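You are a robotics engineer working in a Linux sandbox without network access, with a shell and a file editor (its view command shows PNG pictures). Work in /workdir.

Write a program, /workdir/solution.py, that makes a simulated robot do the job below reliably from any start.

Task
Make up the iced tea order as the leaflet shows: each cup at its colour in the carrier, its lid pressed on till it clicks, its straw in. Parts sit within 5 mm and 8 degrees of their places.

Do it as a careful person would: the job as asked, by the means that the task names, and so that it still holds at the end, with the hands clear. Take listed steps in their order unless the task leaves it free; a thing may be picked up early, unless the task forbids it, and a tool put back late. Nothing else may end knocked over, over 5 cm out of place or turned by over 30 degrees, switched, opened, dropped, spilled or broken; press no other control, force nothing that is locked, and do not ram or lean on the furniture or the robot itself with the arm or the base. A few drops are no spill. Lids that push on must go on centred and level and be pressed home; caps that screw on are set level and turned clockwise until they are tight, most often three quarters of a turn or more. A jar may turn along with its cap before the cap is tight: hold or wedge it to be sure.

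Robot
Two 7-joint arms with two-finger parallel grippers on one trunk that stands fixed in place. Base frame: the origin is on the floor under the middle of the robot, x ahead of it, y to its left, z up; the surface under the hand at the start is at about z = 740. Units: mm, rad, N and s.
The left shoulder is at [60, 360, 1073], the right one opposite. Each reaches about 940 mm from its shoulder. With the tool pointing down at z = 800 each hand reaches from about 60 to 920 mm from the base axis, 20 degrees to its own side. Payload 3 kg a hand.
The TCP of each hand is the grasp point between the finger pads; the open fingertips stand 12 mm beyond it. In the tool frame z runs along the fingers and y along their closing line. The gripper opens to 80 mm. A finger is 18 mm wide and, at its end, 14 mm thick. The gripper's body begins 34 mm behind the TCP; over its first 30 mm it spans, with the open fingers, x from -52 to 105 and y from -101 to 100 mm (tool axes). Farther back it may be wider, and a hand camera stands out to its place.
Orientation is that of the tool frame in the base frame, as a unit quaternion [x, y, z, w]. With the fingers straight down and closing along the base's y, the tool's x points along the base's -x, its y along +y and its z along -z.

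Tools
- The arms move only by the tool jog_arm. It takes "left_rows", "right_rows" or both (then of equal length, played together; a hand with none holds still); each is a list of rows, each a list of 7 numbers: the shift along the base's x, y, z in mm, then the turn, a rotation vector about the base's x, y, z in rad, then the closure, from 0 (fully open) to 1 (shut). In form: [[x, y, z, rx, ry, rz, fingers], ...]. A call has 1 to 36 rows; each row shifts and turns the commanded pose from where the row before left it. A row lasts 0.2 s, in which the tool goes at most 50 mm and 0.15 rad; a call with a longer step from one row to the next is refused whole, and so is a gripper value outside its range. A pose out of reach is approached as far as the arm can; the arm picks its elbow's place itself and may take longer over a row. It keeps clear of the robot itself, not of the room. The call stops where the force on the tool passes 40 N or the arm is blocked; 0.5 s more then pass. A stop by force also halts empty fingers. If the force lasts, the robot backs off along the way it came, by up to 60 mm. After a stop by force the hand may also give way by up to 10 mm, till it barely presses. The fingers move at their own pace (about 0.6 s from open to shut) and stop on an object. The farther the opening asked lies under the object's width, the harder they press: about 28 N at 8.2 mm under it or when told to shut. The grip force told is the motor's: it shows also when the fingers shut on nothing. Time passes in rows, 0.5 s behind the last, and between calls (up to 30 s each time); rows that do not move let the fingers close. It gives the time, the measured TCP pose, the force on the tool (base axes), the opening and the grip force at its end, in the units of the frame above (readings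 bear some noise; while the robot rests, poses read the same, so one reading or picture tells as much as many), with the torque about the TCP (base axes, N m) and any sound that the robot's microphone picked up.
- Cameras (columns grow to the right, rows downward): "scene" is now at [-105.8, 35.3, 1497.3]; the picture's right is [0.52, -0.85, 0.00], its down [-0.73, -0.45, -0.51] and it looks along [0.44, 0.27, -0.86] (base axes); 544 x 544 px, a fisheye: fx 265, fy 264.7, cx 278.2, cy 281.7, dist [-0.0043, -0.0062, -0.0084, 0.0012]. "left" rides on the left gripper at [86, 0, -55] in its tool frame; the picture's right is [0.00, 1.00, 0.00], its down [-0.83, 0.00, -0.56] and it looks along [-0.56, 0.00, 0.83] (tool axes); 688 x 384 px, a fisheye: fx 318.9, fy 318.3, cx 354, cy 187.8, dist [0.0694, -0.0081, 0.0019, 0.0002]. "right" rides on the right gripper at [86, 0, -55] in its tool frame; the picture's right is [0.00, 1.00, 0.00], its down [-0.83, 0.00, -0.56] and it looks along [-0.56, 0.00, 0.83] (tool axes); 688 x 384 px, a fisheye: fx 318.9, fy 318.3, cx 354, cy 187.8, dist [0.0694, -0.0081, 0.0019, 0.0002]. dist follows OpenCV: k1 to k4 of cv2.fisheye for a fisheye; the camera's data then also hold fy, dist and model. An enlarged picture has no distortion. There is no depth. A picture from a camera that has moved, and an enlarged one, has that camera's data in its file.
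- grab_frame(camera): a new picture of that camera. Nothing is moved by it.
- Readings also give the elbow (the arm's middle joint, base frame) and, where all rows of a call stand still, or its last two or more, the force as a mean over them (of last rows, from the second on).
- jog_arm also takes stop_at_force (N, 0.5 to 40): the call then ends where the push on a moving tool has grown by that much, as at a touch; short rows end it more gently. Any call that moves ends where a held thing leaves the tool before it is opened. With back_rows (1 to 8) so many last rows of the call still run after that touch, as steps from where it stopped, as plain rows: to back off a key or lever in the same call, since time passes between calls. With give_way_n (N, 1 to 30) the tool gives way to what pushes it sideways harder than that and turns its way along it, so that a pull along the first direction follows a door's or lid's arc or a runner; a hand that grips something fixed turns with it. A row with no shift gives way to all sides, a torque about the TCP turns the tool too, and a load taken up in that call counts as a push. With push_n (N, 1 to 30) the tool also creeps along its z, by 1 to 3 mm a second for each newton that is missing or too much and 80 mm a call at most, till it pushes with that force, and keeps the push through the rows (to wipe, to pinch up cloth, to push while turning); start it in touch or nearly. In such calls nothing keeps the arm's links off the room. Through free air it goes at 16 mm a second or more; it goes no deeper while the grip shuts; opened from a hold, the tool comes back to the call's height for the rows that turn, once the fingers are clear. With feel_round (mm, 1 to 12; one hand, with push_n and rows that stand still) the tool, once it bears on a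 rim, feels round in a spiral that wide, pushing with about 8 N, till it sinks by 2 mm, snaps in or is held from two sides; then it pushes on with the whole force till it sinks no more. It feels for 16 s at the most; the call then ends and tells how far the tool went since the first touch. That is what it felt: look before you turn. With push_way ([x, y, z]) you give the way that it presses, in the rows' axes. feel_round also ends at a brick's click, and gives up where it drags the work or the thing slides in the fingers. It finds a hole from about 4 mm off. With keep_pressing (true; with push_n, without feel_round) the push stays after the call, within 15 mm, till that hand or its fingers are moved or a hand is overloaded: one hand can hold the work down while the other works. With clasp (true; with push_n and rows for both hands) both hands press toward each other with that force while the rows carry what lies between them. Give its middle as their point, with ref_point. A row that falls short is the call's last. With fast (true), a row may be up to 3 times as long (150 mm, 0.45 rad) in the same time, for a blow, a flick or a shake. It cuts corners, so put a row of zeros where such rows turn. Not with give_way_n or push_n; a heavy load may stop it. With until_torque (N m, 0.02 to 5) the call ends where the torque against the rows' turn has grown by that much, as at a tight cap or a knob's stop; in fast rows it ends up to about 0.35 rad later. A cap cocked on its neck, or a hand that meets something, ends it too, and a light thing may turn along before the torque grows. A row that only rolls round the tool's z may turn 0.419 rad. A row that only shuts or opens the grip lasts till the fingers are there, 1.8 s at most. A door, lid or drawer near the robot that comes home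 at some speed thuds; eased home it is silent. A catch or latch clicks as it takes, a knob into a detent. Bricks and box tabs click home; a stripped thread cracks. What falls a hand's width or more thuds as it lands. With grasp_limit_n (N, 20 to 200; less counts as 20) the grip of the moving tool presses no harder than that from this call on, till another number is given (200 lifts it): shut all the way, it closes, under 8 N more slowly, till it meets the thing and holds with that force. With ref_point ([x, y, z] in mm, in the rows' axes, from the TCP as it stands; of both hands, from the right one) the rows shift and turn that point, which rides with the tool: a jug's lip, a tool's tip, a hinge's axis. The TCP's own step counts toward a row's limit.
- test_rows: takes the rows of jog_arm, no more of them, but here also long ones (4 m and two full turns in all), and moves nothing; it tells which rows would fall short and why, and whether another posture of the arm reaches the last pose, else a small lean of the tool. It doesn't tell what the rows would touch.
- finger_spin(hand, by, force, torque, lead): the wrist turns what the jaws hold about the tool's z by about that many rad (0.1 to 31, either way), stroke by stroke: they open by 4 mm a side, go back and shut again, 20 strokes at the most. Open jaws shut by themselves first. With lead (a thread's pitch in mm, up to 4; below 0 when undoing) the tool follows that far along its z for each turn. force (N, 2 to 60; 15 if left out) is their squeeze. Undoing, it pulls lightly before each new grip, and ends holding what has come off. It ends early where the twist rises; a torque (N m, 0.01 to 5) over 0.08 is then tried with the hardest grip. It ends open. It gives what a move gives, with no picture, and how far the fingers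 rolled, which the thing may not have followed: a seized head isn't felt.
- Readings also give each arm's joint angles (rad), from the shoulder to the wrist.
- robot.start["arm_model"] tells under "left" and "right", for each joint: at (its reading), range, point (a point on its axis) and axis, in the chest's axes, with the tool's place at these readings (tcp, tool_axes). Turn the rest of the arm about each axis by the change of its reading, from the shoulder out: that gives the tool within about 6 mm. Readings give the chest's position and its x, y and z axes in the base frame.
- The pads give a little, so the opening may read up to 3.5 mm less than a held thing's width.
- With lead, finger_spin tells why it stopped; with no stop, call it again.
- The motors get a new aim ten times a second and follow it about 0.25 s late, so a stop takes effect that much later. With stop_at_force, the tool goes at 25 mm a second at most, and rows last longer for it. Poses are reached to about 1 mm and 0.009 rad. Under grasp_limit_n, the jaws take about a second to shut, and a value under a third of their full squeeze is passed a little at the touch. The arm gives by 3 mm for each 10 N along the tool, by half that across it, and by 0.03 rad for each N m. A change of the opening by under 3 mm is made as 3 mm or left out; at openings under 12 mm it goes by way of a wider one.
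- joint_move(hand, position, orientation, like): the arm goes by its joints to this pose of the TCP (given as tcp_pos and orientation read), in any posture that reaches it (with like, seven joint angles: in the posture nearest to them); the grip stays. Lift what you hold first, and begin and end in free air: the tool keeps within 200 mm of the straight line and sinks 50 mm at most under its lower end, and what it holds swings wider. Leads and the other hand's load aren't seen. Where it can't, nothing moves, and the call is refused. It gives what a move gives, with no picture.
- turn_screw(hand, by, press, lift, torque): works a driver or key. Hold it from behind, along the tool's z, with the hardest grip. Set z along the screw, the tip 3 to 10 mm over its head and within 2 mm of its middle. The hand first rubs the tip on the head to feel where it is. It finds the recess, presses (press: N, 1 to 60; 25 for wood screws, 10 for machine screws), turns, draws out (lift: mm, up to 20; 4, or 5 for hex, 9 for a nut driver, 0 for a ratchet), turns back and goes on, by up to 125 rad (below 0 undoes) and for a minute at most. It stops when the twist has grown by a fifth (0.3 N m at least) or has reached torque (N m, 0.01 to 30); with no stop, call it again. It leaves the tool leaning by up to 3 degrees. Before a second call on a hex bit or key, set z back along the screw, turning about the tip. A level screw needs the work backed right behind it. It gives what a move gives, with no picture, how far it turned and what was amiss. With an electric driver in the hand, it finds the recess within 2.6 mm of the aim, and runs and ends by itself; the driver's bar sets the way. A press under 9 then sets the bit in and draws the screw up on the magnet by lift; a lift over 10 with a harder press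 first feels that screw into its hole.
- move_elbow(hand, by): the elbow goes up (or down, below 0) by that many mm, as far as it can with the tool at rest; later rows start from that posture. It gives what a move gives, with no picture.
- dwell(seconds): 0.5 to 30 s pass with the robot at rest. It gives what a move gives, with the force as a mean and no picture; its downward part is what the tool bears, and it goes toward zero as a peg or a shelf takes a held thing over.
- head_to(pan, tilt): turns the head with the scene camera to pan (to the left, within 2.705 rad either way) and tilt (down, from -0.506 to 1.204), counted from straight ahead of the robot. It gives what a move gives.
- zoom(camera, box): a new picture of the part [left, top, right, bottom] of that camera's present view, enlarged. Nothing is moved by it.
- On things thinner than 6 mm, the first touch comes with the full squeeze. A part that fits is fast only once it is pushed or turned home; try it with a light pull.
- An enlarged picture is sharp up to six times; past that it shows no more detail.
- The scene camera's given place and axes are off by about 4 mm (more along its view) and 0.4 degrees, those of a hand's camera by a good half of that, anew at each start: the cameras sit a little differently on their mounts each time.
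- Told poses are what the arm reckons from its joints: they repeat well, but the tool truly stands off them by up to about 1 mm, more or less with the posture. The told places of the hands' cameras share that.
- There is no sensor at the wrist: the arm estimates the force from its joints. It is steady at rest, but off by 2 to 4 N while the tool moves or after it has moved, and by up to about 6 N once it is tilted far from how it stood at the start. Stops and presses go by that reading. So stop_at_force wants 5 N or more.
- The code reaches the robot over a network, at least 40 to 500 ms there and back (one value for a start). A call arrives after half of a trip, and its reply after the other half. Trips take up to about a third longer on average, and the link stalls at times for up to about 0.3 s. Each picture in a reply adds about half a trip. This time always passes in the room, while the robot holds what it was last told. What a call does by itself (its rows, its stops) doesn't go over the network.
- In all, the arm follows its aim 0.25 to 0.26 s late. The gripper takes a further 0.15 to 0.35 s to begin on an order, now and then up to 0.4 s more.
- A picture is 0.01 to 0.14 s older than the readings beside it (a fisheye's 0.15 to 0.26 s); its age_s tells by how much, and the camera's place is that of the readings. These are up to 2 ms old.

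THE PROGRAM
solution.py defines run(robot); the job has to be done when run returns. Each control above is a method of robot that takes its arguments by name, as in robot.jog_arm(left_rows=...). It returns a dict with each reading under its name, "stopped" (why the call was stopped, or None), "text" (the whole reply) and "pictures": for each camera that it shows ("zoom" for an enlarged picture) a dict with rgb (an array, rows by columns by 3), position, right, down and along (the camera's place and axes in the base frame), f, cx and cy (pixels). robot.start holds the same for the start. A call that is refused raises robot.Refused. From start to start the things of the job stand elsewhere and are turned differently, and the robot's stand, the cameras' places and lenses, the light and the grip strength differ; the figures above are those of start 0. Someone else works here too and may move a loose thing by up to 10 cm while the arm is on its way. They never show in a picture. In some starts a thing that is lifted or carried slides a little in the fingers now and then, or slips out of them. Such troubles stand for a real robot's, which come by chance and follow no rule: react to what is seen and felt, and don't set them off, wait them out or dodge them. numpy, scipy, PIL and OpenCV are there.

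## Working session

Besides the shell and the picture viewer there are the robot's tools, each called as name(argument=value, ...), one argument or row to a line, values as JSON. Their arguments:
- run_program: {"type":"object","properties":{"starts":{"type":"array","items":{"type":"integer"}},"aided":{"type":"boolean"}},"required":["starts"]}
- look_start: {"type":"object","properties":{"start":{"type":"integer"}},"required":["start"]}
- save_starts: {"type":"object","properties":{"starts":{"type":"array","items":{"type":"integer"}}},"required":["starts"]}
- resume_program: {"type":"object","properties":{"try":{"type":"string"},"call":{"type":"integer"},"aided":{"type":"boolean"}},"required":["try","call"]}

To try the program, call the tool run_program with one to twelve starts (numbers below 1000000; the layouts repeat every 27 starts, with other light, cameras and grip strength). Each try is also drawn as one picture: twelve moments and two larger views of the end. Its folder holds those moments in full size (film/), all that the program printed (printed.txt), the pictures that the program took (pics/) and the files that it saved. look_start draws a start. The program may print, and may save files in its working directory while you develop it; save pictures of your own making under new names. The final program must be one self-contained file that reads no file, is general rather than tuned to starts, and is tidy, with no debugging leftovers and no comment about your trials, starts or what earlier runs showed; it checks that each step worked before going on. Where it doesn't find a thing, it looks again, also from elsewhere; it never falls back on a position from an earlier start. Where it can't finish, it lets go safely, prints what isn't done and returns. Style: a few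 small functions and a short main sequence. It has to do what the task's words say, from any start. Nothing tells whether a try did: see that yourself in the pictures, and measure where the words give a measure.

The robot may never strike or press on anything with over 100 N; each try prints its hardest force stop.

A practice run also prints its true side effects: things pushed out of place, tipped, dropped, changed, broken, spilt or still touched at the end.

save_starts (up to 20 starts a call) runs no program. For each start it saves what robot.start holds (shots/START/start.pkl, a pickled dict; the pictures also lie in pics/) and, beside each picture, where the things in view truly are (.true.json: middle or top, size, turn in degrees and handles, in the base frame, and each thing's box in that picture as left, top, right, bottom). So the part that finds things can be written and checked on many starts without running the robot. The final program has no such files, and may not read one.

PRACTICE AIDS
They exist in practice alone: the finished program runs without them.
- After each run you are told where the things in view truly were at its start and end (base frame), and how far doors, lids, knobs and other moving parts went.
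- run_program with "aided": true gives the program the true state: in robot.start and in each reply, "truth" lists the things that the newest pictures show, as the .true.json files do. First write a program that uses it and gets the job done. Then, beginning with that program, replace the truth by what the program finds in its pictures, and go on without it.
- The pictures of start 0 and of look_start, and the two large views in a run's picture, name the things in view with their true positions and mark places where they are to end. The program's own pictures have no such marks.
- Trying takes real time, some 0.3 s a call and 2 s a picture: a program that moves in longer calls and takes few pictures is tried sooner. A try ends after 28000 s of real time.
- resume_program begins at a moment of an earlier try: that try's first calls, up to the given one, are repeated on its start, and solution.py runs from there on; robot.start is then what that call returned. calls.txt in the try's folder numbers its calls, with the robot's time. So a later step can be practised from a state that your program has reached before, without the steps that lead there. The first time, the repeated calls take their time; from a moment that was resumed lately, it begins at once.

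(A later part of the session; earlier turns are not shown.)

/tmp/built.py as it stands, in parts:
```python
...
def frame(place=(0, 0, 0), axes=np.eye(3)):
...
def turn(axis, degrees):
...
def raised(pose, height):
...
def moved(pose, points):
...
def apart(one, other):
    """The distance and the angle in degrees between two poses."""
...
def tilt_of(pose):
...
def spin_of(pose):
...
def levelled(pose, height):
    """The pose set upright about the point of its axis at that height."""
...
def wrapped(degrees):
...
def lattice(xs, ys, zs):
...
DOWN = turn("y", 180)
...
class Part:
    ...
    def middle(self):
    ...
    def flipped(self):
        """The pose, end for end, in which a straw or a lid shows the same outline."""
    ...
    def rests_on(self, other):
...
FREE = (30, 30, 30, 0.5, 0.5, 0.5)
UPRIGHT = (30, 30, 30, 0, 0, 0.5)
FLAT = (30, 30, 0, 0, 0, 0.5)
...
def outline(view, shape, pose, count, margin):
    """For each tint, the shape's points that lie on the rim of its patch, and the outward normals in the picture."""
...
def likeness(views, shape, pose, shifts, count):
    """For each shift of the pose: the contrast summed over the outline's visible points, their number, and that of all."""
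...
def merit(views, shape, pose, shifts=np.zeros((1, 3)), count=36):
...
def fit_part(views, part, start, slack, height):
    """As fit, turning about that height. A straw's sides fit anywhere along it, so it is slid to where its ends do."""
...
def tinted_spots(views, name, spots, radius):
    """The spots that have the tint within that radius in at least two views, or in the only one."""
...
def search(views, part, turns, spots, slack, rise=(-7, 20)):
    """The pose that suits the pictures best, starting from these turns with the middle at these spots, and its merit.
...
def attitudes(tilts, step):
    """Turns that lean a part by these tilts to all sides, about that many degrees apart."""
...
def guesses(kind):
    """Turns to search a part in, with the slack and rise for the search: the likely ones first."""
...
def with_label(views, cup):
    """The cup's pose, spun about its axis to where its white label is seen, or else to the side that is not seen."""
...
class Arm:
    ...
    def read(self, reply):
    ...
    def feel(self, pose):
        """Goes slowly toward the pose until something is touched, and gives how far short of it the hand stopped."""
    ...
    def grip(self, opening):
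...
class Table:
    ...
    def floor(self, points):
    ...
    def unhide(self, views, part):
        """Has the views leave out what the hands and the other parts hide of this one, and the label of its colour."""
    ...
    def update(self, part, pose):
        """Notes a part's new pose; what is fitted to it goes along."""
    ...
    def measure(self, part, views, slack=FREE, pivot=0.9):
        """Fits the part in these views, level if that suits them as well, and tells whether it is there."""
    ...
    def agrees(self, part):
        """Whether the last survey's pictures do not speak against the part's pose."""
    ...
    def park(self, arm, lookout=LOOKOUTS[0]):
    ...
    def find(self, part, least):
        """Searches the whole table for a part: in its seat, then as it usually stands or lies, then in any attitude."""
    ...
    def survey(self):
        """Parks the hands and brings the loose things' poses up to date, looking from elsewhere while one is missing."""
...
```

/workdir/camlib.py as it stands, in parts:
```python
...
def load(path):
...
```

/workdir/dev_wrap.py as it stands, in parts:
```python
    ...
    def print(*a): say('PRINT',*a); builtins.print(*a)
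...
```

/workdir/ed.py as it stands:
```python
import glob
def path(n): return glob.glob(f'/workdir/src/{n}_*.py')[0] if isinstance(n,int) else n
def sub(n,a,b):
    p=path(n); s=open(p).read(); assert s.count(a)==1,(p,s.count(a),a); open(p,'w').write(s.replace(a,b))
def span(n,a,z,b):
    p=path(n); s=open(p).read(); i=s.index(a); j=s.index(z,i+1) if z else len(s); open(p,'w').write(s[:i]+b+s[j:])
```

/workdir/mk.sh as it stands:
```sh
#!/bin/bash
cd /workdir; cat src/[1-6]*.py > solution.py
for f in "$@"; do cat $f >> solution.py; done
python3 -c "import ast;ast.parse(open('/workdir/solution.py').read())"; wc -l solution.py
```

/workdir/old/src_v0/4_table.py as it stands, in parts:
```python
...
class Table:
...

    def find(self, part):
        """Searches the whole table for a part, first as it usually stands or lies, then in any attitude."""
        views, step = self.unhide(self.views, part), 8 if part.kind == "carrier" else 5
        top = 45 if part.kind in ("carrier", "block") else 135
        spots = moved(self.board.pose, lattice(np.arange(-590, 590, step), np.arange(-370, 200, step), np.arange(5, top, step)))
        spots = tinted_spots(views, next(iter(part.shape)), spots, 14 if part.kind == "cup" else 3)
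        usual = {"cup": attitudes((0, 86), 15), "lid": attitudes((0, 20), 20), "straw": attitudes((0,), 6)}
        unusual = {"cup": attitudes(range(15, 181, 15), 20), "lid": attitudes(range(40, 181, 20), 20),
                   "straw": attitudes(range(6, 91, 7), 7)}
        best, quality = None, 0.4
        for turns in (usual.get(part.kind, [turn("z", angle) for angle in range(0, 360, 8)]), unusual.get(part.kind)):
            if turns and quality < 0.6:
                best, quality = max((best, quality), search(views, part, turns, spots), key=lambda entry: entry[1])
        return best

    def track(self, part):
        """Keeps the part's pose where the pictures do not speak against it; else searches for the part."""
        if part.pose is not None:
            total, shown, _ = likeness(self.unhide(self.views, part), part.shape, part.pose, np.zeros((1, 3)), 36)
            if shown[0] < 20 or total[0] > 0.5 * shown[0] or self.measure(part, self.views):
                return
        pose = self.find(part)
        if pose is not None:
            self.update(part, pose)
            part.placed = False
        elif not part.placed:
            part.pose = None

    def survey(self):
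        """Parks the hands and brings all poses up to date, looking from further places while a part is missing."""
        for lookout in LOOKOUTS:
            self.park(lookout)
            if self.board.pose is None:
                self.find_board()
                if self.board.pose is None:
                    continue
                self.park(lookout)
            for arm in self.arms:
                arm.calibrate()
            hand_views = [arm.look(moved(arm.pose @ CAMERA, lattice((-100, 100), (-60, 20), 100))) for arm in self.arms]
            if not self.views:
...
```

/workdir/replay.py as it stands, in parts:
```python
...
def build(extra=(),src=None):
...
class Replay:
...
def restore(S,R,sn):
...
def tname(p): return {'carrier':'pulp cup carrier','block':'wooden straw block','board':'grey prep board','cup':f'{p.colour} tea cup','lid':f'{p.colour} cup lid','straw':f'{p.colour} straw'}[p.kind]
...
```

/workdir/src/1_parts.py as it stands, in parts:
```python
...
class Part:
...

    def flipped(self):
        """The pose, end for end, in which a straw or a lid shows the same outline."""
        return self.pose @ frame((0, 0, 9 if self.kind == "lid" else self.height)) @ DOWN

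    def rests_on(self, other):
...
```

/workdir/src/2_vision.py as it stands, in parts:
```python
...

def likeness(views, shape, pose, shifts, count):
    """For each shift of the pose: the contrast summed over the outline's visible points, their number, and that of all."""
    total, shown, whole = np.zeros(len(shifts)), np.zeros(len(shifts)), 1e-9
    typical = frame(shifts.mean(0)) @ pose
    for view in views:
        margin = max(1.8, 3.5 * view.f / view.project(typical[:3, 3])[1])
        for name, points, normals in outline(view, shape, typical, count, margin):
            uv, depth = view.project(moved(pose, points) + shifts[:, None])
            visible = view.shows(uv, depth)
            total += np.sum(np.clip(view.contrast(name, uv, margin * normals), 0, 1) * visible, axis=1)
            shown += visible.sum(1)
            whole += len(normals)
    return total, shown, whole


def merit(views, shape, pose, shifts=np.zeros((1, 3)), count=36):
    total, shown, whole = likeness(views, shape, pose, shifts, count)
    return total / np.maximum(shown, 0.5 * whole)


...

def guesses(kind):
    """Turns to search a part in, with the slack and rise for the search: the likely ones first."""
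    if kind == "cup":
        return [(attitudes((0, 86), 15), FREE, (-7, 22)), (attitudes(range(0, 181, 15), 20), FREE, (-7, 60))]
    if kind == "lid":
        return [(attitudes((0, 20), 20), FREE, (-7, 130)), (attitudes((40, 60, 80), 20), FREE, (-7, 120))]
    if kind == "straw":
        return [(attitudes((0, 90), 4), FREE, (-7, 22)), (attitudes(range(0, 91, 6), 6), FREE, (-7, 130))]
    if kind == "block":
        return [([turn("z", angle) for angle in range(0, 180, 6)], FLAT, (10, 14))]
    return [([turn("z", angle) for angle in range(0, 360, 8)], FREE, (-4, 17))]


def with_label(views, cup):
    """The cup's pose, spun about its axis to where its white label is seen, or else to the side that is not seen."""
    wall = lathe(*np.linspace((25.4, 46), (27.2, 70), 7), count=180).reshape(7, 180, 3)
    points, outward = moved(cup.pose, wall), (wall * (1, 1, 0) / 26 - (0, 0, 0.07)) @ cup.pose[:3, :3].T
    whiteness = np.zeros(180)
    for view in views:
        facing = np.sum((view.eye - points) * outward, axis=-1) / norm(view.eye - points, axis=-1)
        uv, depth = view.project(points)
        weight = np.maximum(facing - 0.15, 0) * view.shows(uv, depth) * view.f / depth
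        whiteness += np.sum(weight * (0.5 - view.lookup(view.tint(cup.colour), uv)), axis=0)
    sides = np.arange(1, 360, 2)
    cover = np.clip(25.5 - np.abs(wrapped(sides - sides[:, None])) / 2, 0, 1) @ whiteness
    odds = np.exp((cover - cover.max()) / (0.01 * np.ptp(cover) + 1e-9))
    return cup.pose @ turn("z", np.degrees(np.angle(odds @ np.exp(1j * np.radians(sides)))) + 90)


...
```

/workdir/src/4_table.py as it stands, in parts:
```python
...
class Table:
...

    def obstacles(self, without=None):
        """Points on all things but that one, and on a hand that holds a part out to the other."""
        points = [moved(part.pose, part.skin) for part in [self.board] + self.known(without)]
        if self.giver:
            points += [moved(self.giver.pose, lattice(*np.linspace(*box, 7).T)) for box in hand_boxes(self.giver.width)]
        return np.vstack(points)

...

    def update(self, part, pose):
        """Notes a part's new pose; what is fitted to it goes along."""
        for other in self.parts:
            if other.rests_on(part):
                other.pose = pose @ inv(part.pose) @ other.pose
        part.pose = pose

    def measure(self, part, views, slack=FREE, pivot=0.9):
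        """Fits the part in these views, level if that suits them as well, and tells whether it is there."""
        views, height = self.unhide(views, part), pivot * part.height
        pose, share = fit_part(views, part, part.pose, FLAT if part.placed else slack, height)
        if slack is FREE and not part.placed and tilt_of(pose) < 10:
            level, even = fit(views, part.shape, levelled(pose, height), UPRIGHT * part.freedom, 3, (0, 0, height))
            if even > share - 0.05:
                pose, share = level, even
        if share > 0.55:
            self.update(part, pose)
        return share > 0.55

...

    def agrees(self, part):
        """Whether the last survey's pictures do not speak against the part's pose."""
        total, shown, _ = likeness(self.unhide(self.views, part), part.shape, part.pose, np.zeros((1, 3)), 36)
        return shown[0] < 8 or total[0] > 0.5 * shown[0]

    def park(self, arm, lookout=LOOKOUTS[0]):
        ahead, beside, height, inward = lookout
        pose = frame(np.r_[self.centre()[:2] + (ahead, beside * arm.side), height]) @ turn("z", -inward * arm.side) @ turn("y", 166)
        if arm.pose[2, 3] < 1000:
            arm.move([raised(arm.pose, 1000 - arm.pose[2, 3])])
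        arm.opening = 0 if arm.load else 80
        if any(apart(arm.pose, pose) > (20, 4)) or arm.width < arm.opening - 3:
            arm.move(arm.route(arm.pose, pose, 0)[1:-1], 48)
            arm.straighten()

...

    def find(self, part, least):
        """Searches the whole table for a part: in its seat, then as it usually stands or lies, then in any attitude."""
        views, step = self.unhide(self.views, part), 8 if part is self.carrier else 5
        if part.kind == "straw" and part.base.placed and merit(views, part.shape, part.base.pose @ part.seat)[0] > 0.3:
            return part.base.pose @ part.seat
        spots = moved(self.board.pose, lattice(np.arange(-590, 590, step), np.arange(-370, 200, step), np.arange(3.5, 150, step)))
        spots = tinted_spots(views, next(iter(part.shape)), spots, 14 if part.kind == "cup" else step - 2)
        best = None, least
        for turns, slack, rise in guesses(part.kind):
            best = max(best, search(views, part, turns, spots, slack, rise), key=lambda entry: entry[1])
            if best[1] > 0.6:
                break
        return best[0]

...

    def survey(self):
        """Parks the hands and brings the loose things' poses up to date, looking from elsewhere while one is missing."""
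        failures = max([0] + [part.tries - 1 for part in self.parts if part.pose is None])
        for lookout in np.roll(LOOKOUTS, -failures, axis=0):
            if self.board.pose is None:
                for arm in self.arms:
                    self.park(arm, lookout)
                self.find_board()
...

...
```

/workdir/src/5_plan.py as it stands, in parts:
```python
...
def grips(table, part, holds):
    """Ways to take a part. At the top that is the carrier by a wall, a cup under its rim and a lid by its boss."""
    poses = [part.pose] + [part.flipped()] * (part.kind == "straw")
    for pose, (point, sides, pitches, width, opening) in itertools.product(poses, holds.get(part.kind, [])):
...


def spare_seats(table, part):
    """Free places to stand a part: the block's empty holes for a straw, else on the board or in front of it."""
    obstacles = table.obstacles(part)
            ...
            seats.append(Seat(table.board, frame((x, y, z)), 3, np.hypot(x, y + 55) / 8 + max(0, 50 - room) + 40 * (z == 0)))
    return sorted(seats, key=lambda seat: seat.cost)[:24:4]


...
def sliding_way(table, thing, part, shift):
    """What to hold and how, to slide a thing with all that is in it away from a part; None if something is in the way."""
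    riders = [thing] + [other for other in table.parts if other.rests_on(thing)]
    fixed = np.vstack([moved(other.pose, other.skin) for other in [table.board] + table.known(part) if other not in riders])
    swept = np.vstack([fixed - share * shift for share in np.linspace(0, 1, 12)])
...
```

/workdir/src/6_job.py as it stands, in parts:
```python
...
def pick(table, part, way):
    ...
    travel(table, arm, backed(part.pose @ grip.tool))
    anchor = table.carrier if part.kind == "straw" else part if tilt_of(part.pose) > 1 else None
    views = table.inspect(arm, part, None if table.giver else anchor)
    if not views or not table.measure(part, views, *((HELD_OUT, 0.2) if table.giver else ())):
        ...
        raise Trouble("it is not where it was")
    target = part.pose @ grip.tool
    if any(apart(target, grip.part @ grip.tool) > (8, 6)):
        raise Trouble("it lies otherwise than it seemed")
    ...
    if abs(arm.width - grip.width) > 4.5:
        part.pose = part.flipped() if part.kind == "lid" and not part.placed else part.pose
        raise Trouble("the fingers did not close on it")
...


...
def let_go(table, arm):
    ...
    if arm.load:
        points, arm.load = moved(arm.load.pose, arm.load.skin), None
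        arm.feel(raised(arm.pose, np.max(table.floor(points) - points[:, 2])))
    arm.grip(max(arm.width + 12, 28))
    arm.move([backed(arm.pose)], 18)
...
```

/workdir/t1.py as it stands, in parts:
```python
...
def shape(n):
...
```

```bash
cd /workdir && cp -r src old/src_020 && cat > e1.py <<'E'
from ed import *
sub(1,'''    def flipped(self):
        """The pose, end for end, in which a straw or a lid shows the same outline."""
        return self.pose @ frame((0, 0, 9 if self.kind == "lid" else self.height)) @ DOWN
''','''    def flipped(self, pose):
        """The pose, end for end, in which a straw or a lid shows the same outline."""
        return pose @ frame((0, 0, 9 if self.kind == "lid" else self.height)) @ DOWN
''')
sub(5,'[part.flipped()]','[part.flipped(part.pose)]')
sub(6,'part.flipped() if','part.flipped(part.pose) if')
sub(4,'''    def obstacles(self''','''    def riders(self, part):
        """The part and those that are fitted to it."""
        return [part] + [other for other in self.parts if other.rests_on(part)]

    def obstacles(self''')
span(4,'    def update(','    def measure(','''    def update(self, part, pose):
        """Notes a part's new pose; what is fitted to it goes along."""
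        for other in self.riders(part)[1:]:
            other.pose = pose @ inv(part.pose) @ other.pose
        part.pose = pose

''')
span(4,'    def agrees(','    def park(','''    def agrees(self, part):
        """Whether the last survey's pictures show the part or one of its riders where it was, or hide that place."""
        counts = [likeness(self.unhide(self.views, each), each.shape, each.pose)[:2] for each in self.riders(part)]
        return counts[0][1] < 8 or any(total > 0.5 * max(shown, 8) for total, shown in counts)

''')
sub(2,'def likeness(views, shape, pose, shifts, count):','def likeness(views, shape, pose, shifts=np.zeros((1, 3)), count=36):')
sub(2,'''def merit(views, shape, pose, shifts=np.zeros((1, 3)), count=36):
    total, shown, whole = likeness(views, shape, pose, shifts, count)''','''def merit(views, shape, pose, *sampling):
    total, shown, whole = likeness(views, shape, pose, *sampling)''')
span(4,'    def find(self','    def survey(','''    def find(self, part):
        """Searches the whole table for a part, first as it usually stands or lies, then in any attitude.

        A lid that is not clearly seen elsewhere, while its cup no longer looks open, lies on that cup.
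        """
        best = None, 0.6 if part.placed and part.colour else 0.43
        if part.kind == "lid" and part.base.placed and not self.agrees(part.base):
            best = part.base.pose @ part.seat, 0.75
        views, step = self.unhide(self.views, part), 8 if part is self.carrier else 5
        spots = moved(self.board.pose, lattice(np.arange(-590, 590, step), np.arange(-370, 200, step), np.arange(3.5, 150, step)))
        spots = tinted_spots(views, next(iter(part.shape)), spots, 14 if part.kind == "cup" else step - 2)
        for turns, slack, rise in guesses(part):
            best = max(best, search(views, part, turns, spots, slack, rise), key=lambda entry: entry[1])
            if best[1] > 0.6:
                break
        return best[0]

    def gap(self, part, pose):
        """How high over the floor the part's lowest point is."""
        points = moved(pose, part.skin)
        return np.min(points[:, 2] - self.floor(points))

    def settled(self, part, pose):
        """The pose made level and set on the floor, where it nearly is; a lid is taken the way up that lets it rest there."""
        if tilt_of(pose) < (8 if part.kind == "lid" else 3):
            pose = levelled(pose, part.height / 2)
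        for each in [pose] + [part.flipped(pose)] * (part.kind == "lid"):
            if (-8 if part.kind == "straw" else -3.5) < (gap := self.gap(part, each)) < 3.5:
                return raised(each, -gap)
        return pose

    def track(self, part):
        """Searches for a part unless it is seen where it was. One that is in its place has to be clearly seen elsewhere."""
        if part.pose is not None and self.agrees(part):
            return
        seat = part.base.pose @ part.seat if part.kind == "straw" and part.base.placed else None
        if seat is not None and merit(self.unhide(self.views, part), part.shape, seat) > 0.3:
            part.pose, part.placed = seat, True
        elif (pose := self.find(part)) is None:
            part.pose = part.pose if part.placed or part is self.block else None
        elif not (part.placed and part.colour) or norm((moved(pose, (0, 0, part.height / 2)) - part.middle())[:2]) > 40:
            self.update(part, self.settled(part, pose))
            part.placed = len(self.riders(part)) > 1
            if part.kind == "cup":
                part.pose = with_label(self.views, part)

''')
span(2,'def guesses(','def with_label(','''def guesses(part):
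    """Turns to search a part in, with the slack and rise for the search: the likely ones first."""
    if part.kind == "cup":
        return [(attitudes((0, 86), 15), FREE, (-7, 22)), (attitudes(range(0, 181, 15), 20), FREE, (-7, 60))]
    if part.kind == "lid":
        return [(attitudes((0, 20), 20), FREE, (-7, 130)), (attitudes((40, 60, 80), 20), FREE, (-7, 120))]
    if part.kind == "straw":
        return [(attitudes((0, 90), 4), FREE, (-7, 22)), (attitudes(range(0, 91, 6), 6), FREE, (-7, 130))]
    if part.kind == "block":
        return [([turn("z", angle) for angle in range(0, 180, 6)], FLAT, (10, 14))]
    return [([turn("z", angle) for angle in range(0, 360, 8)], UPRIGHT if part.placed else FREE, (-4, 17))]


''')
sub(5,'''    return sorted(seats, key=lambda seat: seat.cost)[:24:4]
''','''    return list({seat.pose[0, 3] // 80: seat for seat in sorted(seats, key=lambda seat: -seat.cost)}.values())
''')
sub(5,'"""Free places to stand a part: the block\'s empty holes for a straw, else on the board or in front of it."""','"""Free places to stand a part: the block\'s empty holes for a straw, else the best on or before each stretch of the board."""')
sub(5,'    riders = [thing] + [other for other in table.parts if other.rests_on(thing)]\n','    riders = table.riders(thing)\n')
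sub(6,'''        points, arm.load = moved(arm.load.pose, arm.load.skin), None
        arm.feel(raised(arm.pose, np.max(table.floor(points) - points[:, 2])))
''','''        part, arm.load = arm.load, None
        arm.feel(raised(arm.pose, -table.gap(part, part.pose)))
''')
E
python3 e1.py; ./mk.sh
```

```text
1166 solution.py
```

```bash
cd /workdir && cat > e2.py <<'E'
from ed import *
span(4,'    def settled(','    def track(','''    def grounded(self, part, pose):
        """The pose set on the floor, where it nearly is. A lid is taken to lie the way up that lets it rest there."""
        play = 7 * (abs(pose[2, 2]) < 0.5) if part.kind == "straw" else 3.5
        for each in [pose] + [part.flipped(pose)] * (part.kind == "lid"):
            if abs(gap := self.gap(part, each)) < play:
                return raised(each, -gap)
        return pose

    def settled(self, part, pose):
        """The pose made level and set on the floor, where it nearly is."""
        level = tilt_of(pose) < (8 if part.kind == "lid" else 3)
        return self.grounded(part, levelled(pose, part.height / 2) if level else pose)

''')
sub(6,'''    anchor = table.carrier if part.kind == "straw" else part if tilt_of(part.pose) > 1 else None
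''','''    standing_straw = part.kind == "straw" and abs(part.pose[2, 2]) > 0.5
    anchor = table.carrier if standing_straw else part if tilt_of(part.pose) > 1 else None
''')
sub(6,'''    target = part.pose @ grip.tool
    if any(apart(target, grip''','''    if part.kind in ("lid", "straw"):
        part.pose = table.grounded(part, part.pose)
    target = part.pose @ grip.tool
    if any(apart(target, grip''')
E
python3 e2.py; ./mk.sh; python3 t6.py 1 20 | tail -26; python3 t11.py runs/020_start7:260 runs/020_start1:189 runs/020_start1:399 runs/020_start13:427
```

```text
1173 solution.py
== 1
  carrier       right take h-44 l0 c23/40 set h91 l0 c23/24 cpu 4.2
  red cup       left  take h-15 l0 c34/53 set h-89 l0 c38/28 cpu 1.0
  green cup     left  take h33 l0 c72/61 set h-44 l0 c20/13 cpu 0.7
  yellow cup    left  take h-74 l0 c45/19 set h-44 l0 c20/23 cpu 0.7
  red lid       right take h42 l0 c10/22 set h31 l0 c4/49 cpu 1.8
  green lid     right take h15 l5 c10/26 set h46 l5 c4/25 cpu 1.0
  yellow lid    right take h11 l5 c10/53 set h31 l5 c4/30 cpu 1.0
  red straw     left  take h-29 l0 c12/24 set h-29 l0 c28/42 cpu 1.4
  green straw   left  take h-29 l6 c10/21 set h-29 l6 c27/32 cpu 1.5
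  yellow straw  left  take h-29 l0 c57/40 set h-29 l0 c28/28 cpu 1.3
The order is made up.
== 20
  red cup       left  take h-98 l46 c15/13 set h-94 l40 c34/11 cpu 0.6
  green cup     left  take h37 l0 c14/22 set h-49 l0 c20/23 cpu 0.9
  yellow cup    left  take h-80 l0 c36/25 set h-49 l0 c20/23 cpu 0.9
  red lid       left  take h-49 l0 c10/16 set h-19 l0 c4/49 cpu 1.6
  green lid     left  take h-38 l20 c10/6 set h-34 l20 c4/41 cpu 0.5
  yellow lid    left  take h-30 l25 c10/16 set h-34 l25 c4/39 cpu 0.8
  red straw     left  take h-34 l0 c12/24 set h-19 l0 c28/73 cpu 1.0
  green straw   left  take h-34 l6 c10/21 set h-19 l6 c27/26 cpu 1.0
  yellow straw  left  take h-19 l6 c91/24 set h-4 l6 c27/24 cpu 0.9
The order is made up.
runs/020_start7:260 cpu 8
   board         [-2.5 -1.1  0. ] t0/0 s-89/-89.0 0.99
   block         [-0.1  0.3  0.5] t0/0 s91/-89.0 0.67
   carrier       [0.1 0.4 0. ] t0/0 s87/-93.0 0.45
   red cup       [  7.3 167.1  -0.5] t0/0 s87/-92.0 0.00
   green cup     [-1.5  2.2 -0.5] t0/0 s87/-93.0 0.42
   yellow cup    [  -9.7 -169.    -0.5] t0/0 s87/-93.0 0.00
   red lid       [  6.1 167.8   0.3] t0/0 s87/108.0 0.00
   green lid     [-0.4  0.5  1. ] t180/180 s0/68.0 0.84
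   yellow lid    [ -10.  -169.6    0.3] t0/0 s87/71.0 0.00
   red straw     [-0.9  1.3 -0.9] t0/0 s-0/-89.0 0.88
   green straw   [-0.3  1.1 -3.6] t0/0 s-0/-89.0 0.87
   yellow straw  [-0.1  1.1 -1.4] t0/0 s0/-89.0 0.83
runs/020_start1:189 cpu 3
   board         [-1.4 -0.3 -0. ] t0/0 s-88/-89.0 0.98
   block         [1.6 0.6 0.5] t0/0 s92/-89.0 0.39
   carrier       [-0.5  0.3  0. ] t0/0 s-88/-88.0 0.56
   red cup       [-3.3 -1.4 -0.5] t0/0 s-88/-88.0 0.00
   green cup     [-0.7 -0.9 -0.5] t0/0 s-88/-89.0 0.00
   yellow cup    [-0.7 -0.7 -0.5] t0/0 s-88/-89.0 0.65
   red lid       [-0.8  0.4  0.3] t0/0 s-88/83.0 0.89
   green lid     [-0.3 -0.1  0.3] t0/0 s-88/-74.0 0.92
   yellow lid    [ 1.2 -0.1  0. ] t180/180 s0/-170.0 0.83
   red straw     [ 0.7  0.9 -3.1] t0/0 s0/-89.0 0.88
   green straw   [ 0.5  0.8 -3.4] t0/0 s-0/-89.0 0.85
   yellow straw  [ 0.9  0.8 -1.1] t0/0 s-0/-89.0 0.88
runs/020_start1:399 cpu 2
   board         [-1.4 -0.3 -0. ] t0/0 s-88/-89.0 0.98
   block         [1.6 0.6 0.5] t0/0 s92/-89.0 0.58
   carrier       [0.9 0.9 0. ] t0/0 s-88/-88.0 0.54
   red cup       [-2.2 -0.8 -0.5] t0/0 s-88/-88.0 0.00
   green cup     [ 0.6 -0.3 -0.5] t0/0 s-88/-89.0 0.00
   yellow cup    [ 1.  -0.1 -0.5] t0/0 s-88/-89.0 0.68
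   red lid       [-0.7  0.4  0.3] t0/0 s-88/83.0 0.86
   green lid     [0.9 0.6 0.3] t0/0 s-88/-74.0 0.91
   yellow lid    [1.9 0.5 7. ] t0/179 s52/-171.0 0.92
   red straw     [ -95.3 -156.     2.9] t1/0 s-88/-89.0 0.44
   green straw   [-100.1   28.6    3. ] t0/0 s-88/-89.0 0.42
   yellow straw  [ 0.9  0.8 -1.1] t0/0 s-0/-89.0 0.87
runs/020_start13:427 cpu 3
   board         [-2.5 -1.4  0. ] t0/0 s-90/-90.0 0.99
   block         [ 0.6 -0.8  0.5] t0/0 s89/-92.0 0.72
   carrier       [-0.4 -0.4  0. ] t0/0 s-91/-90.0 0.56
   red cup       [-1.5 -0.8 -0.5] t0/0 s-91/-91.0 0.00
   green cup     [-0.7 -0.5 -0.5] t0/0 s-91/-90.0 0.00
   yellow cup    [-0.1 -0.5 -0.5] t0/0 s-91/-90.0 0.00
   red lid       [-0.5 -0.4  0.3] t0/0 s-91/177.0 0.86
   green lid     [ 0.2 -0.2  0.3] t0/0 s-91/12.0 0.90
   yellow lid    [ 0.3 -0.1  0.3] t0/0 s-91/50.0 0.91
   red straw     [-0.3 -0.8 -0.7] t90/90 s30/-59.0 0.96
   green straw   [-2.1  0.5 -3.3] t0/0 s-0/-92.0 0.69
   yellow straw  [-4.2 -0.4 -3.4] t0/0 s-0/-92.0 0.64
```

```bash
cd /workdir && cat > e3.py <<'E'
from ed import *
sub(2,'''    return [([turn("z", angle) for angle in range(0, 360, 8)], UPRIGHT if part.placed else FREE, (-4, 17))]
''','''    if part.placed:
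        return [([turn("z", spin_of(part.pose) + angle) for angle in range(-80, 81, 8)], UPRIGHT, (-4, 17))]
    return [([turn("z", angle) for angle in range(0, 360, 8)], FREE, (-4, 17))]
''')
E
python3 e3.py; cat > t19.py <<'E'
from replay import *
S=build(); np.set_printoptions(precision=1,suppress=True,linewidth=200)
for d in sys.argv[1:]:
    try: R=Replay(d); sn=[s for s in pickle.load(open(d+'/snaps.pkl','rb')) if s['what']=='survey'][0]
    except Exception as e: continue
    if sn['at']: continue
    t=restore(S,R,sn); t.park=lambda *a:None
    for m,kk,r in R.log[sn['at']:]:
        if m=='zoom' and kk['camera']=='right': break
        if m=='jog_arm':
            for arm in t.arms: arm.read(r)
    try: t.survey()
    except End: pass
    T=dict(sn['truth'])
    for m,kk,r in R.log[sn['at']:R.i]: T.update({x['name']:x for x in r.get('truth',[])})
    p=t.carrier; v=t.unhide(t.views,p); tw=S.fit_part(v,p,p.pose@S.turn('z',180),S.FREE,19)[0]
    lab={k:s for k,s in p.shape.items() if k!='pulp'}
    errs=[np.linalg.norm(q.middle()-T[tname(q)]['centre']) if q.pose is not None and tname(q) in T else -1 for q in t.parts]
    print(d[5:],f"{S.merit(v,p.shape,p.pose)[0]:.2f} {S.merit(v,p.shape,tw)[0]:.2f} lab {S.merit(v,lab,p.pose)[0]:.2f} {S.merit(v,lab,tw)[0]:.2f} spinerr {S.wrapped(S.spin_of(p.pose)-T[tname(p)]['yaw']):.0f}",np.array(errs),flush=True)
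E
ls -d runs/01[4-9]* runs/02* | tr '\n' ' '; (python3 t19.py runs/01[45]_* > /tmp/a.txt &  python3 t19.py runs/01[6-9]_* runs/020_* > /tmp/b.txt; wait); cat /tmp/a.txt /tmp/b.txt
```

```text
runs/014_start0 runs/014_start2 runs/014_start23 runs/014_start8 runs/015_start10 runs/015_start14 runs/015_start19 runs/015_start2 runs/015_start20 runs/015_start21 runs/015_start24 runs/015_start26 runs/016_start20 runs/017_start1 runs/017_start13 runs/017_start20 runs/017_start5 runs/018_start5 runs/019_start1 runs/020_start1 runs/020_start13 runs/020_start16 runs/020_start22 runs/020_start3 runs/020_start7 014_start0 0.73 0.33 lab 0.75 0.00 spinerr -0 [ 3.2  2.9  2.3  2.6  3.1  3.   2.8  2.7  3.2 17.7]
014_start2 0.57 0.30 lab 0.60 0.00 spinerr 0 [2.8 1.7 1.9 1.3 1.9 1.7 1.7 2.5 3.4 4. ]
014_start23 0.69 0.30 lab 0.71 0.00 spinerr -1 [2.2 1.7 1.5 1.8 2.  2.3 2.6 2.3 2.8 3.3]
014_start8 0.71 0.33 lab 0.71 0.00 spinerr -0 [1.4 1.2 1.2 1.6 1.8 1.9 1.3 1.4 2.9 1.9]
015_start10 0.65 0.43 lab 0.60 0.00 spinerr -0 [2.5 2.1 2.1 2.9 3.  2.6 1.7 3.8 5.  4.4]
015_start14 0.77 0.33 lab 0.80 0.00 spinerr -0 [2.1 1.8 1.6 1.2 2.3 1.7 1.8 2.  3.4 3.7]
015_start19 0.69 0.37 lab 0.56 0.00 spinerr -0 [0.9 0.9 1.3 1.3 0.4 0.5 1.  7.4 3.2 5.4]
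015_start2 0.62 0.31 lab 0.65 0.00 spinerr -0 [ 2.4  1.7  2.4  2.   1.4  1.5  1.5 10.5  4.1  4. ]
015_start20 0.72 0.36 lab 0.71 0.00 spinerr 0 [1.3 1.1 1.1 1.5 2.4 2.2 0.8 2.  3.3 3.6]
015_start21 0.66 0.32 lab 0.64 0.00 spinerr -0 [1.  1.3 1.9 1.  3.2 1.7 2.  3.5 3.6 1.7]
015_start24 0.71 0.33 lab 0.71 0.00 spinerr -0 [2.4 1.7 2.7 1.5 1.2 1.2 1.5 2.1 4.5 2.9]
015_start26 0.57 0.32 lab 0.50 0.00 spinerr -0 [1.4 1.5 1.7 1.4 1.4 1.8 2.  2.9 5.3 4.9]
017_start1 0.64 0.31 lab 0.61 0.00 spinerr -0 [2.2 1.4 2.8 2.6 1.7 1.4 0.9 3.5 4.1 2.4]
017_start13 0.71 0.32 lab 0.70 0.00 spinerr 0 [1.8 1.4 0.8 1.  1.8 1.7 1.7 1.  3.2 3.2]
017_start20 0.70 0.37 lab 0.66 0.00 spinerr 0 [1.  0.6 1.  1.4 3.8 2.  2.  4.6 4.6 4.6]
017_start5 0.74 0.36 lab 0.71 0.00 spinerr 0 [1.4 0.7 0.6 1.2 1.2 1.4 1.3 3.  4.2 3.3]
018_start5 0.60 0.52 lab 0.58 0.00 spinerr 0 [1.6 1.3 1.2 1.8 0.6 1.1 1.4 2.1 1.3 3.4]
019_start1 0.55 0.48 lab 0.34 0.00 spinerr 0 [0.9 2.  2.6 1.4 0.4 0.7 1.  1.1 3.  1.4]
020_start1 0.64 0.31 lab 0.61 0.00 spinerr -0 [0.8 0.6 0.8 1.  0.8 0.9 0.5 3.3 3.5 1.6]
020_start13 0.73 0.32 lab 0.73 0.00 spinerr 0 [1.6 1.2 0.5 0.8 1.8 1.7 1.5 0.9 3.3 3.4]
020_start16 0.66 0.32 lab 0.64 0.00 spinerr 1 [2.5 1.5 1.  1.2 2.6 2.7 2.6 1.6 3.1 3. ]
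020_start22 0.64 0.32 lab 0.58 0.00 spinerr 0 [1.  0.7 0.6 1.1 1.9 2.1 1.5 2.2 4.  4.4]
020_start3 0.69 0.31 lab 0.68 0.00 spinerr 0 [0.4 0.5 1.  0.9 0.6 1.7 0.2 2.  2.2 1.9]
020_start7 0.70 0.42 lab 0.64 0.00 spinerr -0 [0.9 1.6 1.6 0.7 1.4 1.  1.6 1.8 3.7 1.7]
```

```bash
cd /workdir && ./mk.sh
```

```text
1175 solution.py
```

run_program(
  starts=[4,6,9,18],
)

```text
start 4: the program ran to its end; ended at 413 s after 265 calls; force stops 0; side effects: none; picture: runs/021_start4/film.png
truly, at the start (base frame, mm): pulp cup carrier middle [590.0, 133.0, 771.0], turned -121.0 degrees; yellow tea cup middle [775.0, 258.0, 800.0], turned -75.0 degrees; yellow straw middle [768.0, 122.0, 832.0], turned -88.0 degrees; green tea cup middle [682.0, 419.0, 800.0], turned -88.0 degrees; green straw middle [770.0, 72.0, 832.0], turned -88.0 degrees; red tea cup middle [579.0, 320.0, 800.0], turned 82.0 degrees; red straw middle [766.0, 172.0, 832.0], turned -88.0 degrees; yellow cup lid middle [728.0, -198.0, 760.0], turned -63.0 degrees; green cup lid middle [771.0, -78.0, 760.0], turned -88.0 degrees; red cup lid middle [589.0, -111.0, 760.0], turned 80.0 degrees; grey prep board middle [693.0, 119.0, 746.0], turned -88.0 degrees; wooden straw block middle [768.0, 122.0, 768.0], turned -88.0 degrees
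truly, at the end (base frame, mm): pulp cup carrier middle [636.0, 116.0, 771.0], turned -88.0 degrees; yellow tea cup middle [634.0, 199.0, 804.0], turned -88.0 degrees; yellow straw middle [633.0, 199.0, 835.0], turned -100.0 degrees; green tea cup middle [637.0, 117.0, 804.0], turned -87.0 degrees; green straw middle [637.0, 116.0, 835.0], turned -85.0 degrees; red tea cup middle [640.0, 33.0, 804.0], turned -88.0 degrees; red straw middle [641.0, 33.0, 835.0], turned -85.0 degrees; yellow cup lid middle [634.0, 199.0, 853.0], turned -32.0 degrees; green cup lid middle [637.0, 117.0, 853.0], turned -70.0 degrees; red cup lid middle [640.0, 33.0, 853.0], turned 83.0 degrees
The order is made up.

start 6: the program ran to its end; ended at 477 s after 266 calls; force stops 0; side effects: none; picture: runs/021_start6/film.png
truly, at the start (base frame, mm): pulp cup carrier middle [542.0, 16.0, 771.0], turned 51.0 degrees; yellow tea cup middle [722.0, 202.0, 800.0], turned -60.0 degrees; yellow straw middle [710.0, 59.0, 832.0], turned -87.0 degrees; green tea cup middle [650.0, 404.0, 800.0], turned -29.0 degrees; green straw middle [713.0, 9.0, 832.0], turned -87.0 degrees; red tea cup middle [602.0, 266.0, 800.0], turned 86.0 degrees; red straw middle [707.0, 109.0, 832.0], turned -87.0 degrees; yellow cup lid middle [652.0, -244.0, 760.0], turned -87.0 degrees; green cup lid middle [726.0, -125.0, 760.0], turned -27.0 degrees; red cup lid middle [619.0, -164.0, 760.0], turned -164.0 degrees; wooden straw block middle [710.0, 59.0, 768.0], turned -87.0 degrees; grey prep board middle [635.0, 55.0, 746.0], turned -87.0 degrees; frankfurter piece middle [789.0, 195.0, 1470.0], turned -91.0 degrees; small toast square middle [789.0, 290.0, 1468.0], turned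 -93.0 degrees; small toast square middle [789.0, 380.0, 1468.0], turned -95.0 degrees
truly, at the end (base frame, mm): pulp cup carrier middle [579.0, 49.0, 771.0], turned -87.0 degrees; yellow tea cup middle [575.0, 132.0, 804.0], turned -87.0 degrees; yellow straw middle [575.0, 133.0, 835.0], turned -83.0 degrees; green tea cup middle [580.0, 49.0, 804.0], turned -87.0 degrees; green straw middle [579.0, 49.0, 835.0], turned -69.0 degrees; red tea cup middle [584.0, -35.0, 804.0], turned -87.0 degrees; red straw middle [583.0, -36.0, 835.0], turned -98.0 degrees; yellow cup lid middle [575.0, 132.0, 853.0], turned -54.0 degrees; green cup lid middle [580.0, 49.0, 853.0], turned -21.0 degrees; red cup lid middle [584.0, -35.0, 853.0], turned 159.0 degrees
The order is made up.

start 9: the program ran to its end; ended at 436 s after 276 calls; force stops 0; side effects: none; picture: runs/021_start9/film.png
truly, at the start (base frame, mm): pulp cup carrier middle [537.0, 134.0, 771.0], turned -44.0 degrees; yellow tea cup middle [751.0, 338.0, 800.0], turned 86.0 degrees; yellow straw middle [712.0, 120.0, 832.0], turned -89.0 degrees; green tea cup middle [680.0, 478.0, 800.0], turned 117.0 degrees; green straw middle [714.0, 71.0, 832.0], turned -89.0 degrees; red tea cup middle [530.0, 328.0, 800.0], turned -140.0 degrees; red straw middle [711.0, 170.0, 832.0], turned -89.0 degrees; yellow cup lid middle [674.0, -191.0, 760.0], turned 29.0 degrees; green cup lid middle [760.0, -69.0, 760.0], turned 85.0 degrees; red cup lid middle [528.0, -68.0, 760.0], turned 98.0 degrees; grey prep board middle [637.0, 119.0, 746.0], turned -89.0 degrees; wooden straw block middle [712.0, 121.0, 768.0], turned -89.0 degrees; cucumber round middle [789.0, -110.0, 1466.0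], turned -86.0 degrees; cucumber round middle [789.0, -200.0, 1466.0], turned -89.0 degrees; cherry tomato middle [789.0, -15.0, 1473.0], turned -90.0 degrees
truly, at the end (base frame, mm): pulp cup carrier middle [593.0, 140.0, 771.0], turned -89.0 degrees; yellow tea cup middle [593.0, 225.0, 804.0], turned -89.0 degrees; yellow straw middle [592.0, 225.0, 835.0], turned -88.0 degrees; green tea cup middle [594.0, 141.0, 804.0], turned -90.0 degrees; green straw middle [594.0, 141.0, 835.0], turned -87.0 degrees; red tea cup middle [595.0, 56.0, 804.0], turned -90.0 degrees; red straw middle [594.0, 56.0, 835.0], turned -88.0 degrees; yellow cup lid middle [593.0, 225.0, 853.0], turned 65.0 degrees; green cup lid middle [594.0, 141.0, 853.0], turned 130.0 degrees; red cup lid middle [595.0, 56.0, 853.0], turned 99.0 degrees
The order is made up.

start 18: the program ran to its end; ended at 477 s after 305 calls; force stops 0; side effects: none; picture: runs/021_start18/film.png
truly, at the start (base frame, mm): pulp cup carrier middle [647.0, 133.0, 771.0], turned -104.0 degrees; yellow tea cup middle [828.0, 309.0, 800.0], turned 82.0 degrees; yellow straw middle [807.0, 128.0, 832.0], turned -91.0 degrees; green tea cup middle [770.0, 413.0, 800.0], turned -98.0 degrees; green straw middle [806.0, 78.0, 832.0], turned -91.0 degrees; red tea cup middle [606.0, 367.0, 800.0], turned 1.0 degrees; red straw middle [807.0, 178.0, 832.0], turned -91.0 degrees; yellow cup lid middle [762.0, -163.0, 760.0], turned -113.0 degrees; green cup lid middle [851.0, -31.0, 760.0], turned 86.0 degrees; red cup lid middle [627.0, -76.0, 760.0], turned -35.0 degrees; grey prep board middle [732.0, 129.0, 746.0], turned -91.0 degrees
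truly, at the end (base frame, mm): pulp cup carrier middle [670.0, 131.0, 771.0], turned -90.0 degrees; yellow tea cup middle [672.0, 215.0, 804.0], turned -90.0 degrees; yellow straw middle [672.0, 215.0, 835.0], turned -76.0 degrees; green tea cup middle [672.0, 130.0, 804.0], turned -89.0 degrees; green straw middle [672.0, 130.0, 835.0], turned -61.0 degrees; red tea cup middle [671.0, 46.0, 804.0], turned -91.0 degrees; red straw middle [671.0, 45.0, 835.0], turned -90.0 degrees; yellow cup lid middle [672.0, 215.0, 853.0], turned -101.0 degrees; green cup lid middle [672.0, 130.0, 853.0], turned 99.0 degrees; red cup lid middle [671.0, 46.0, 853.0], turned -38.0 degrees
The order is made up.
```

View /workdir/runs/021_start6/film.png

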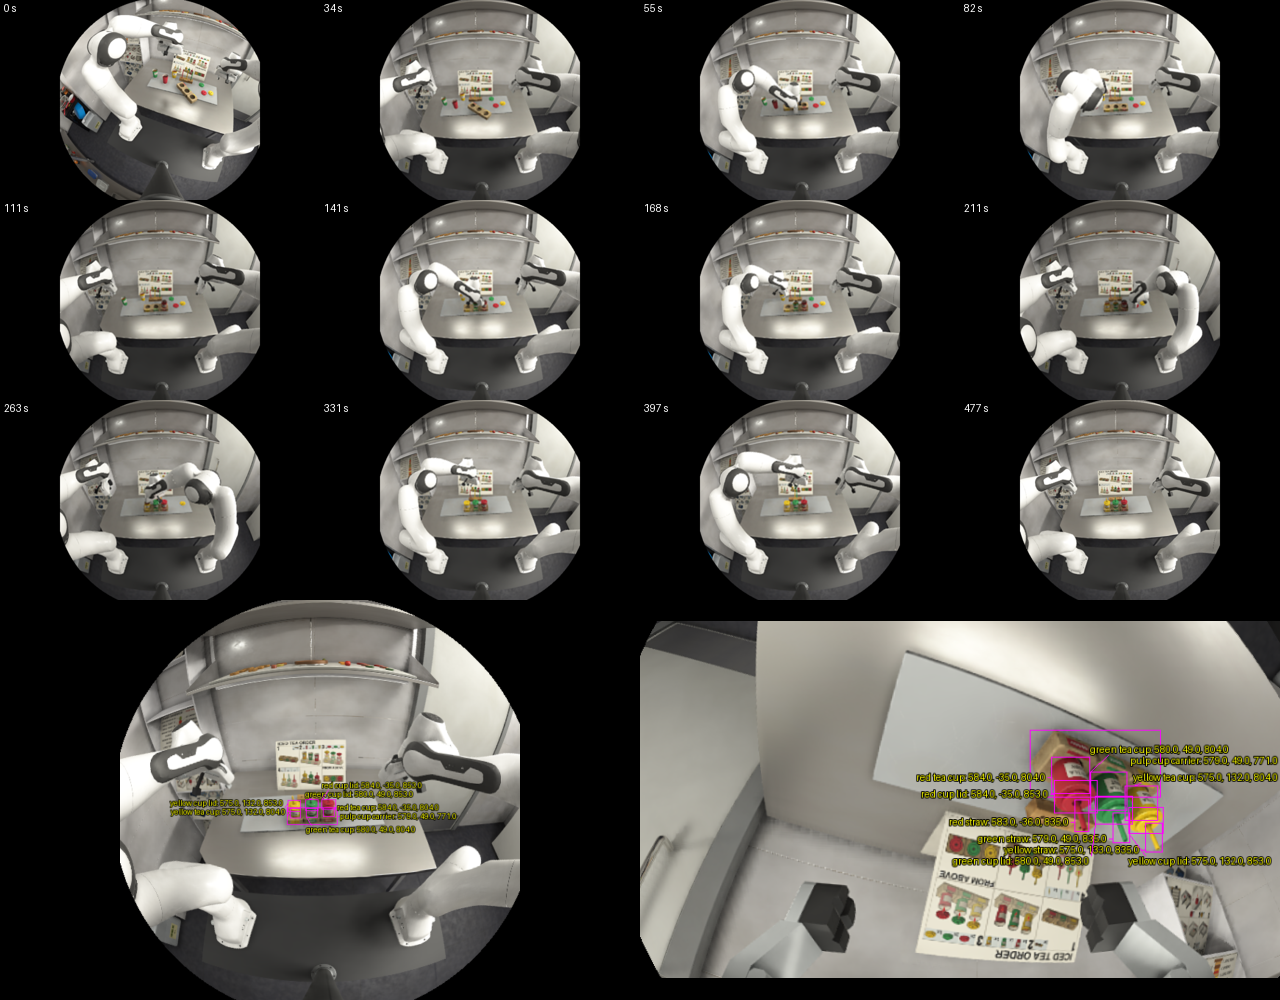

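```bash
cd /workdir; cp solution.py old/solution_021.py; ls runs/021_start6/pics/*.png | tail -14 | head -9 | xargs python3 mont.py 3 420
```

```text
(no output)
```

View /tmp/m.png

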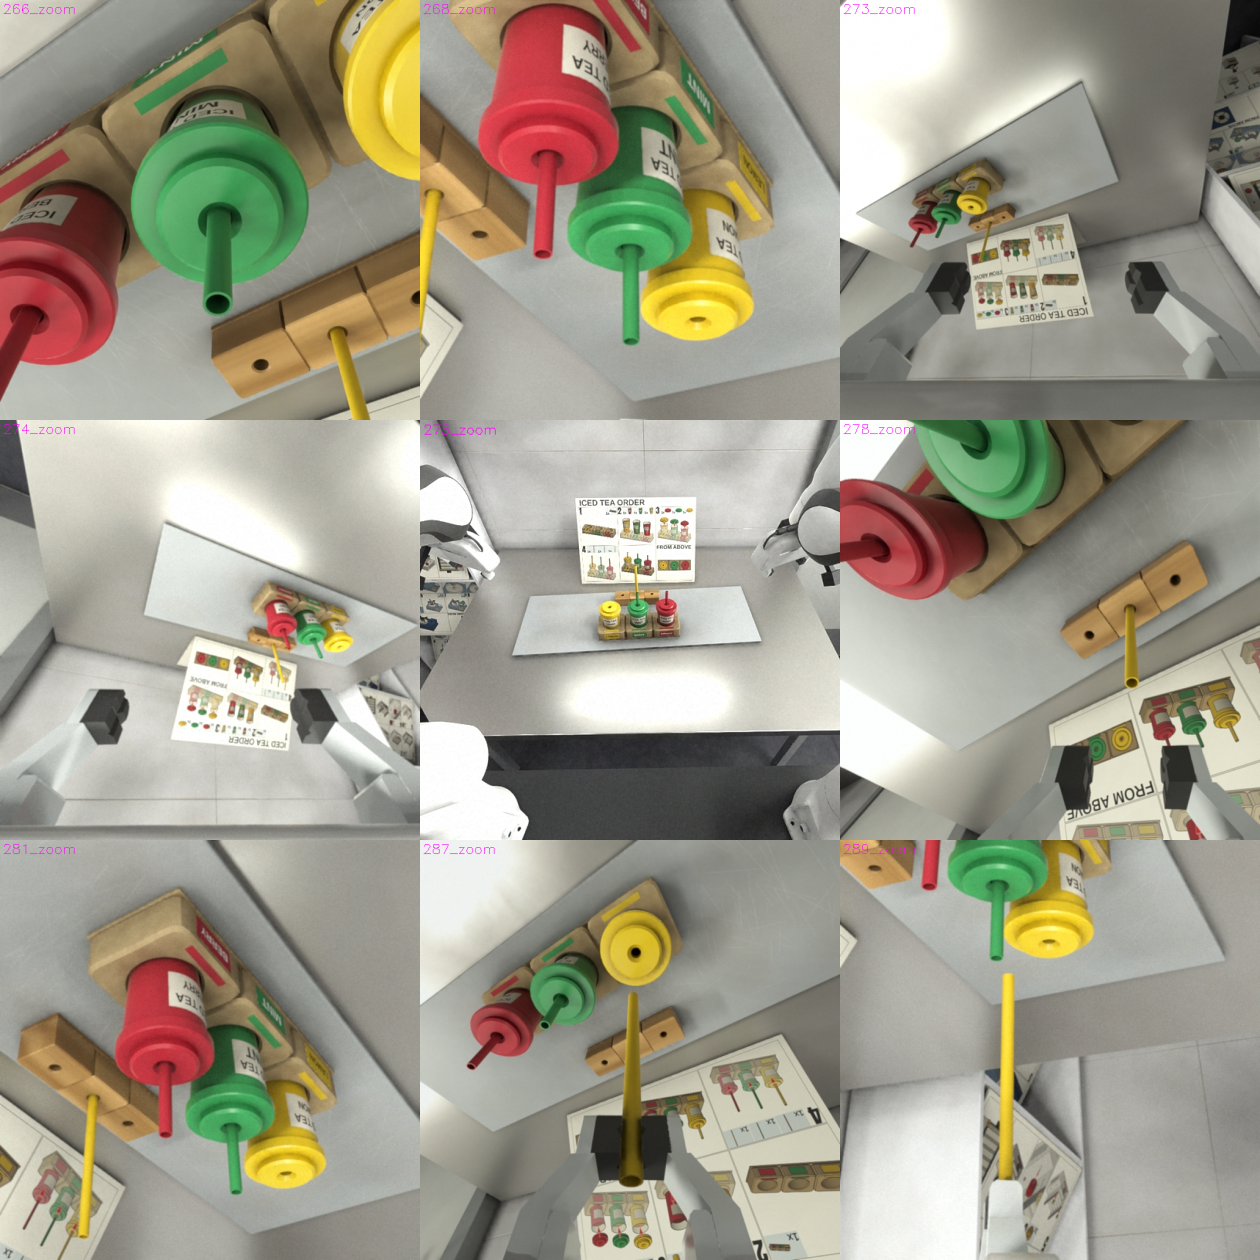

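```bash
cd /workdir && ./mk.sh dev_wrap.py
```

```text
1269 solution.py
```

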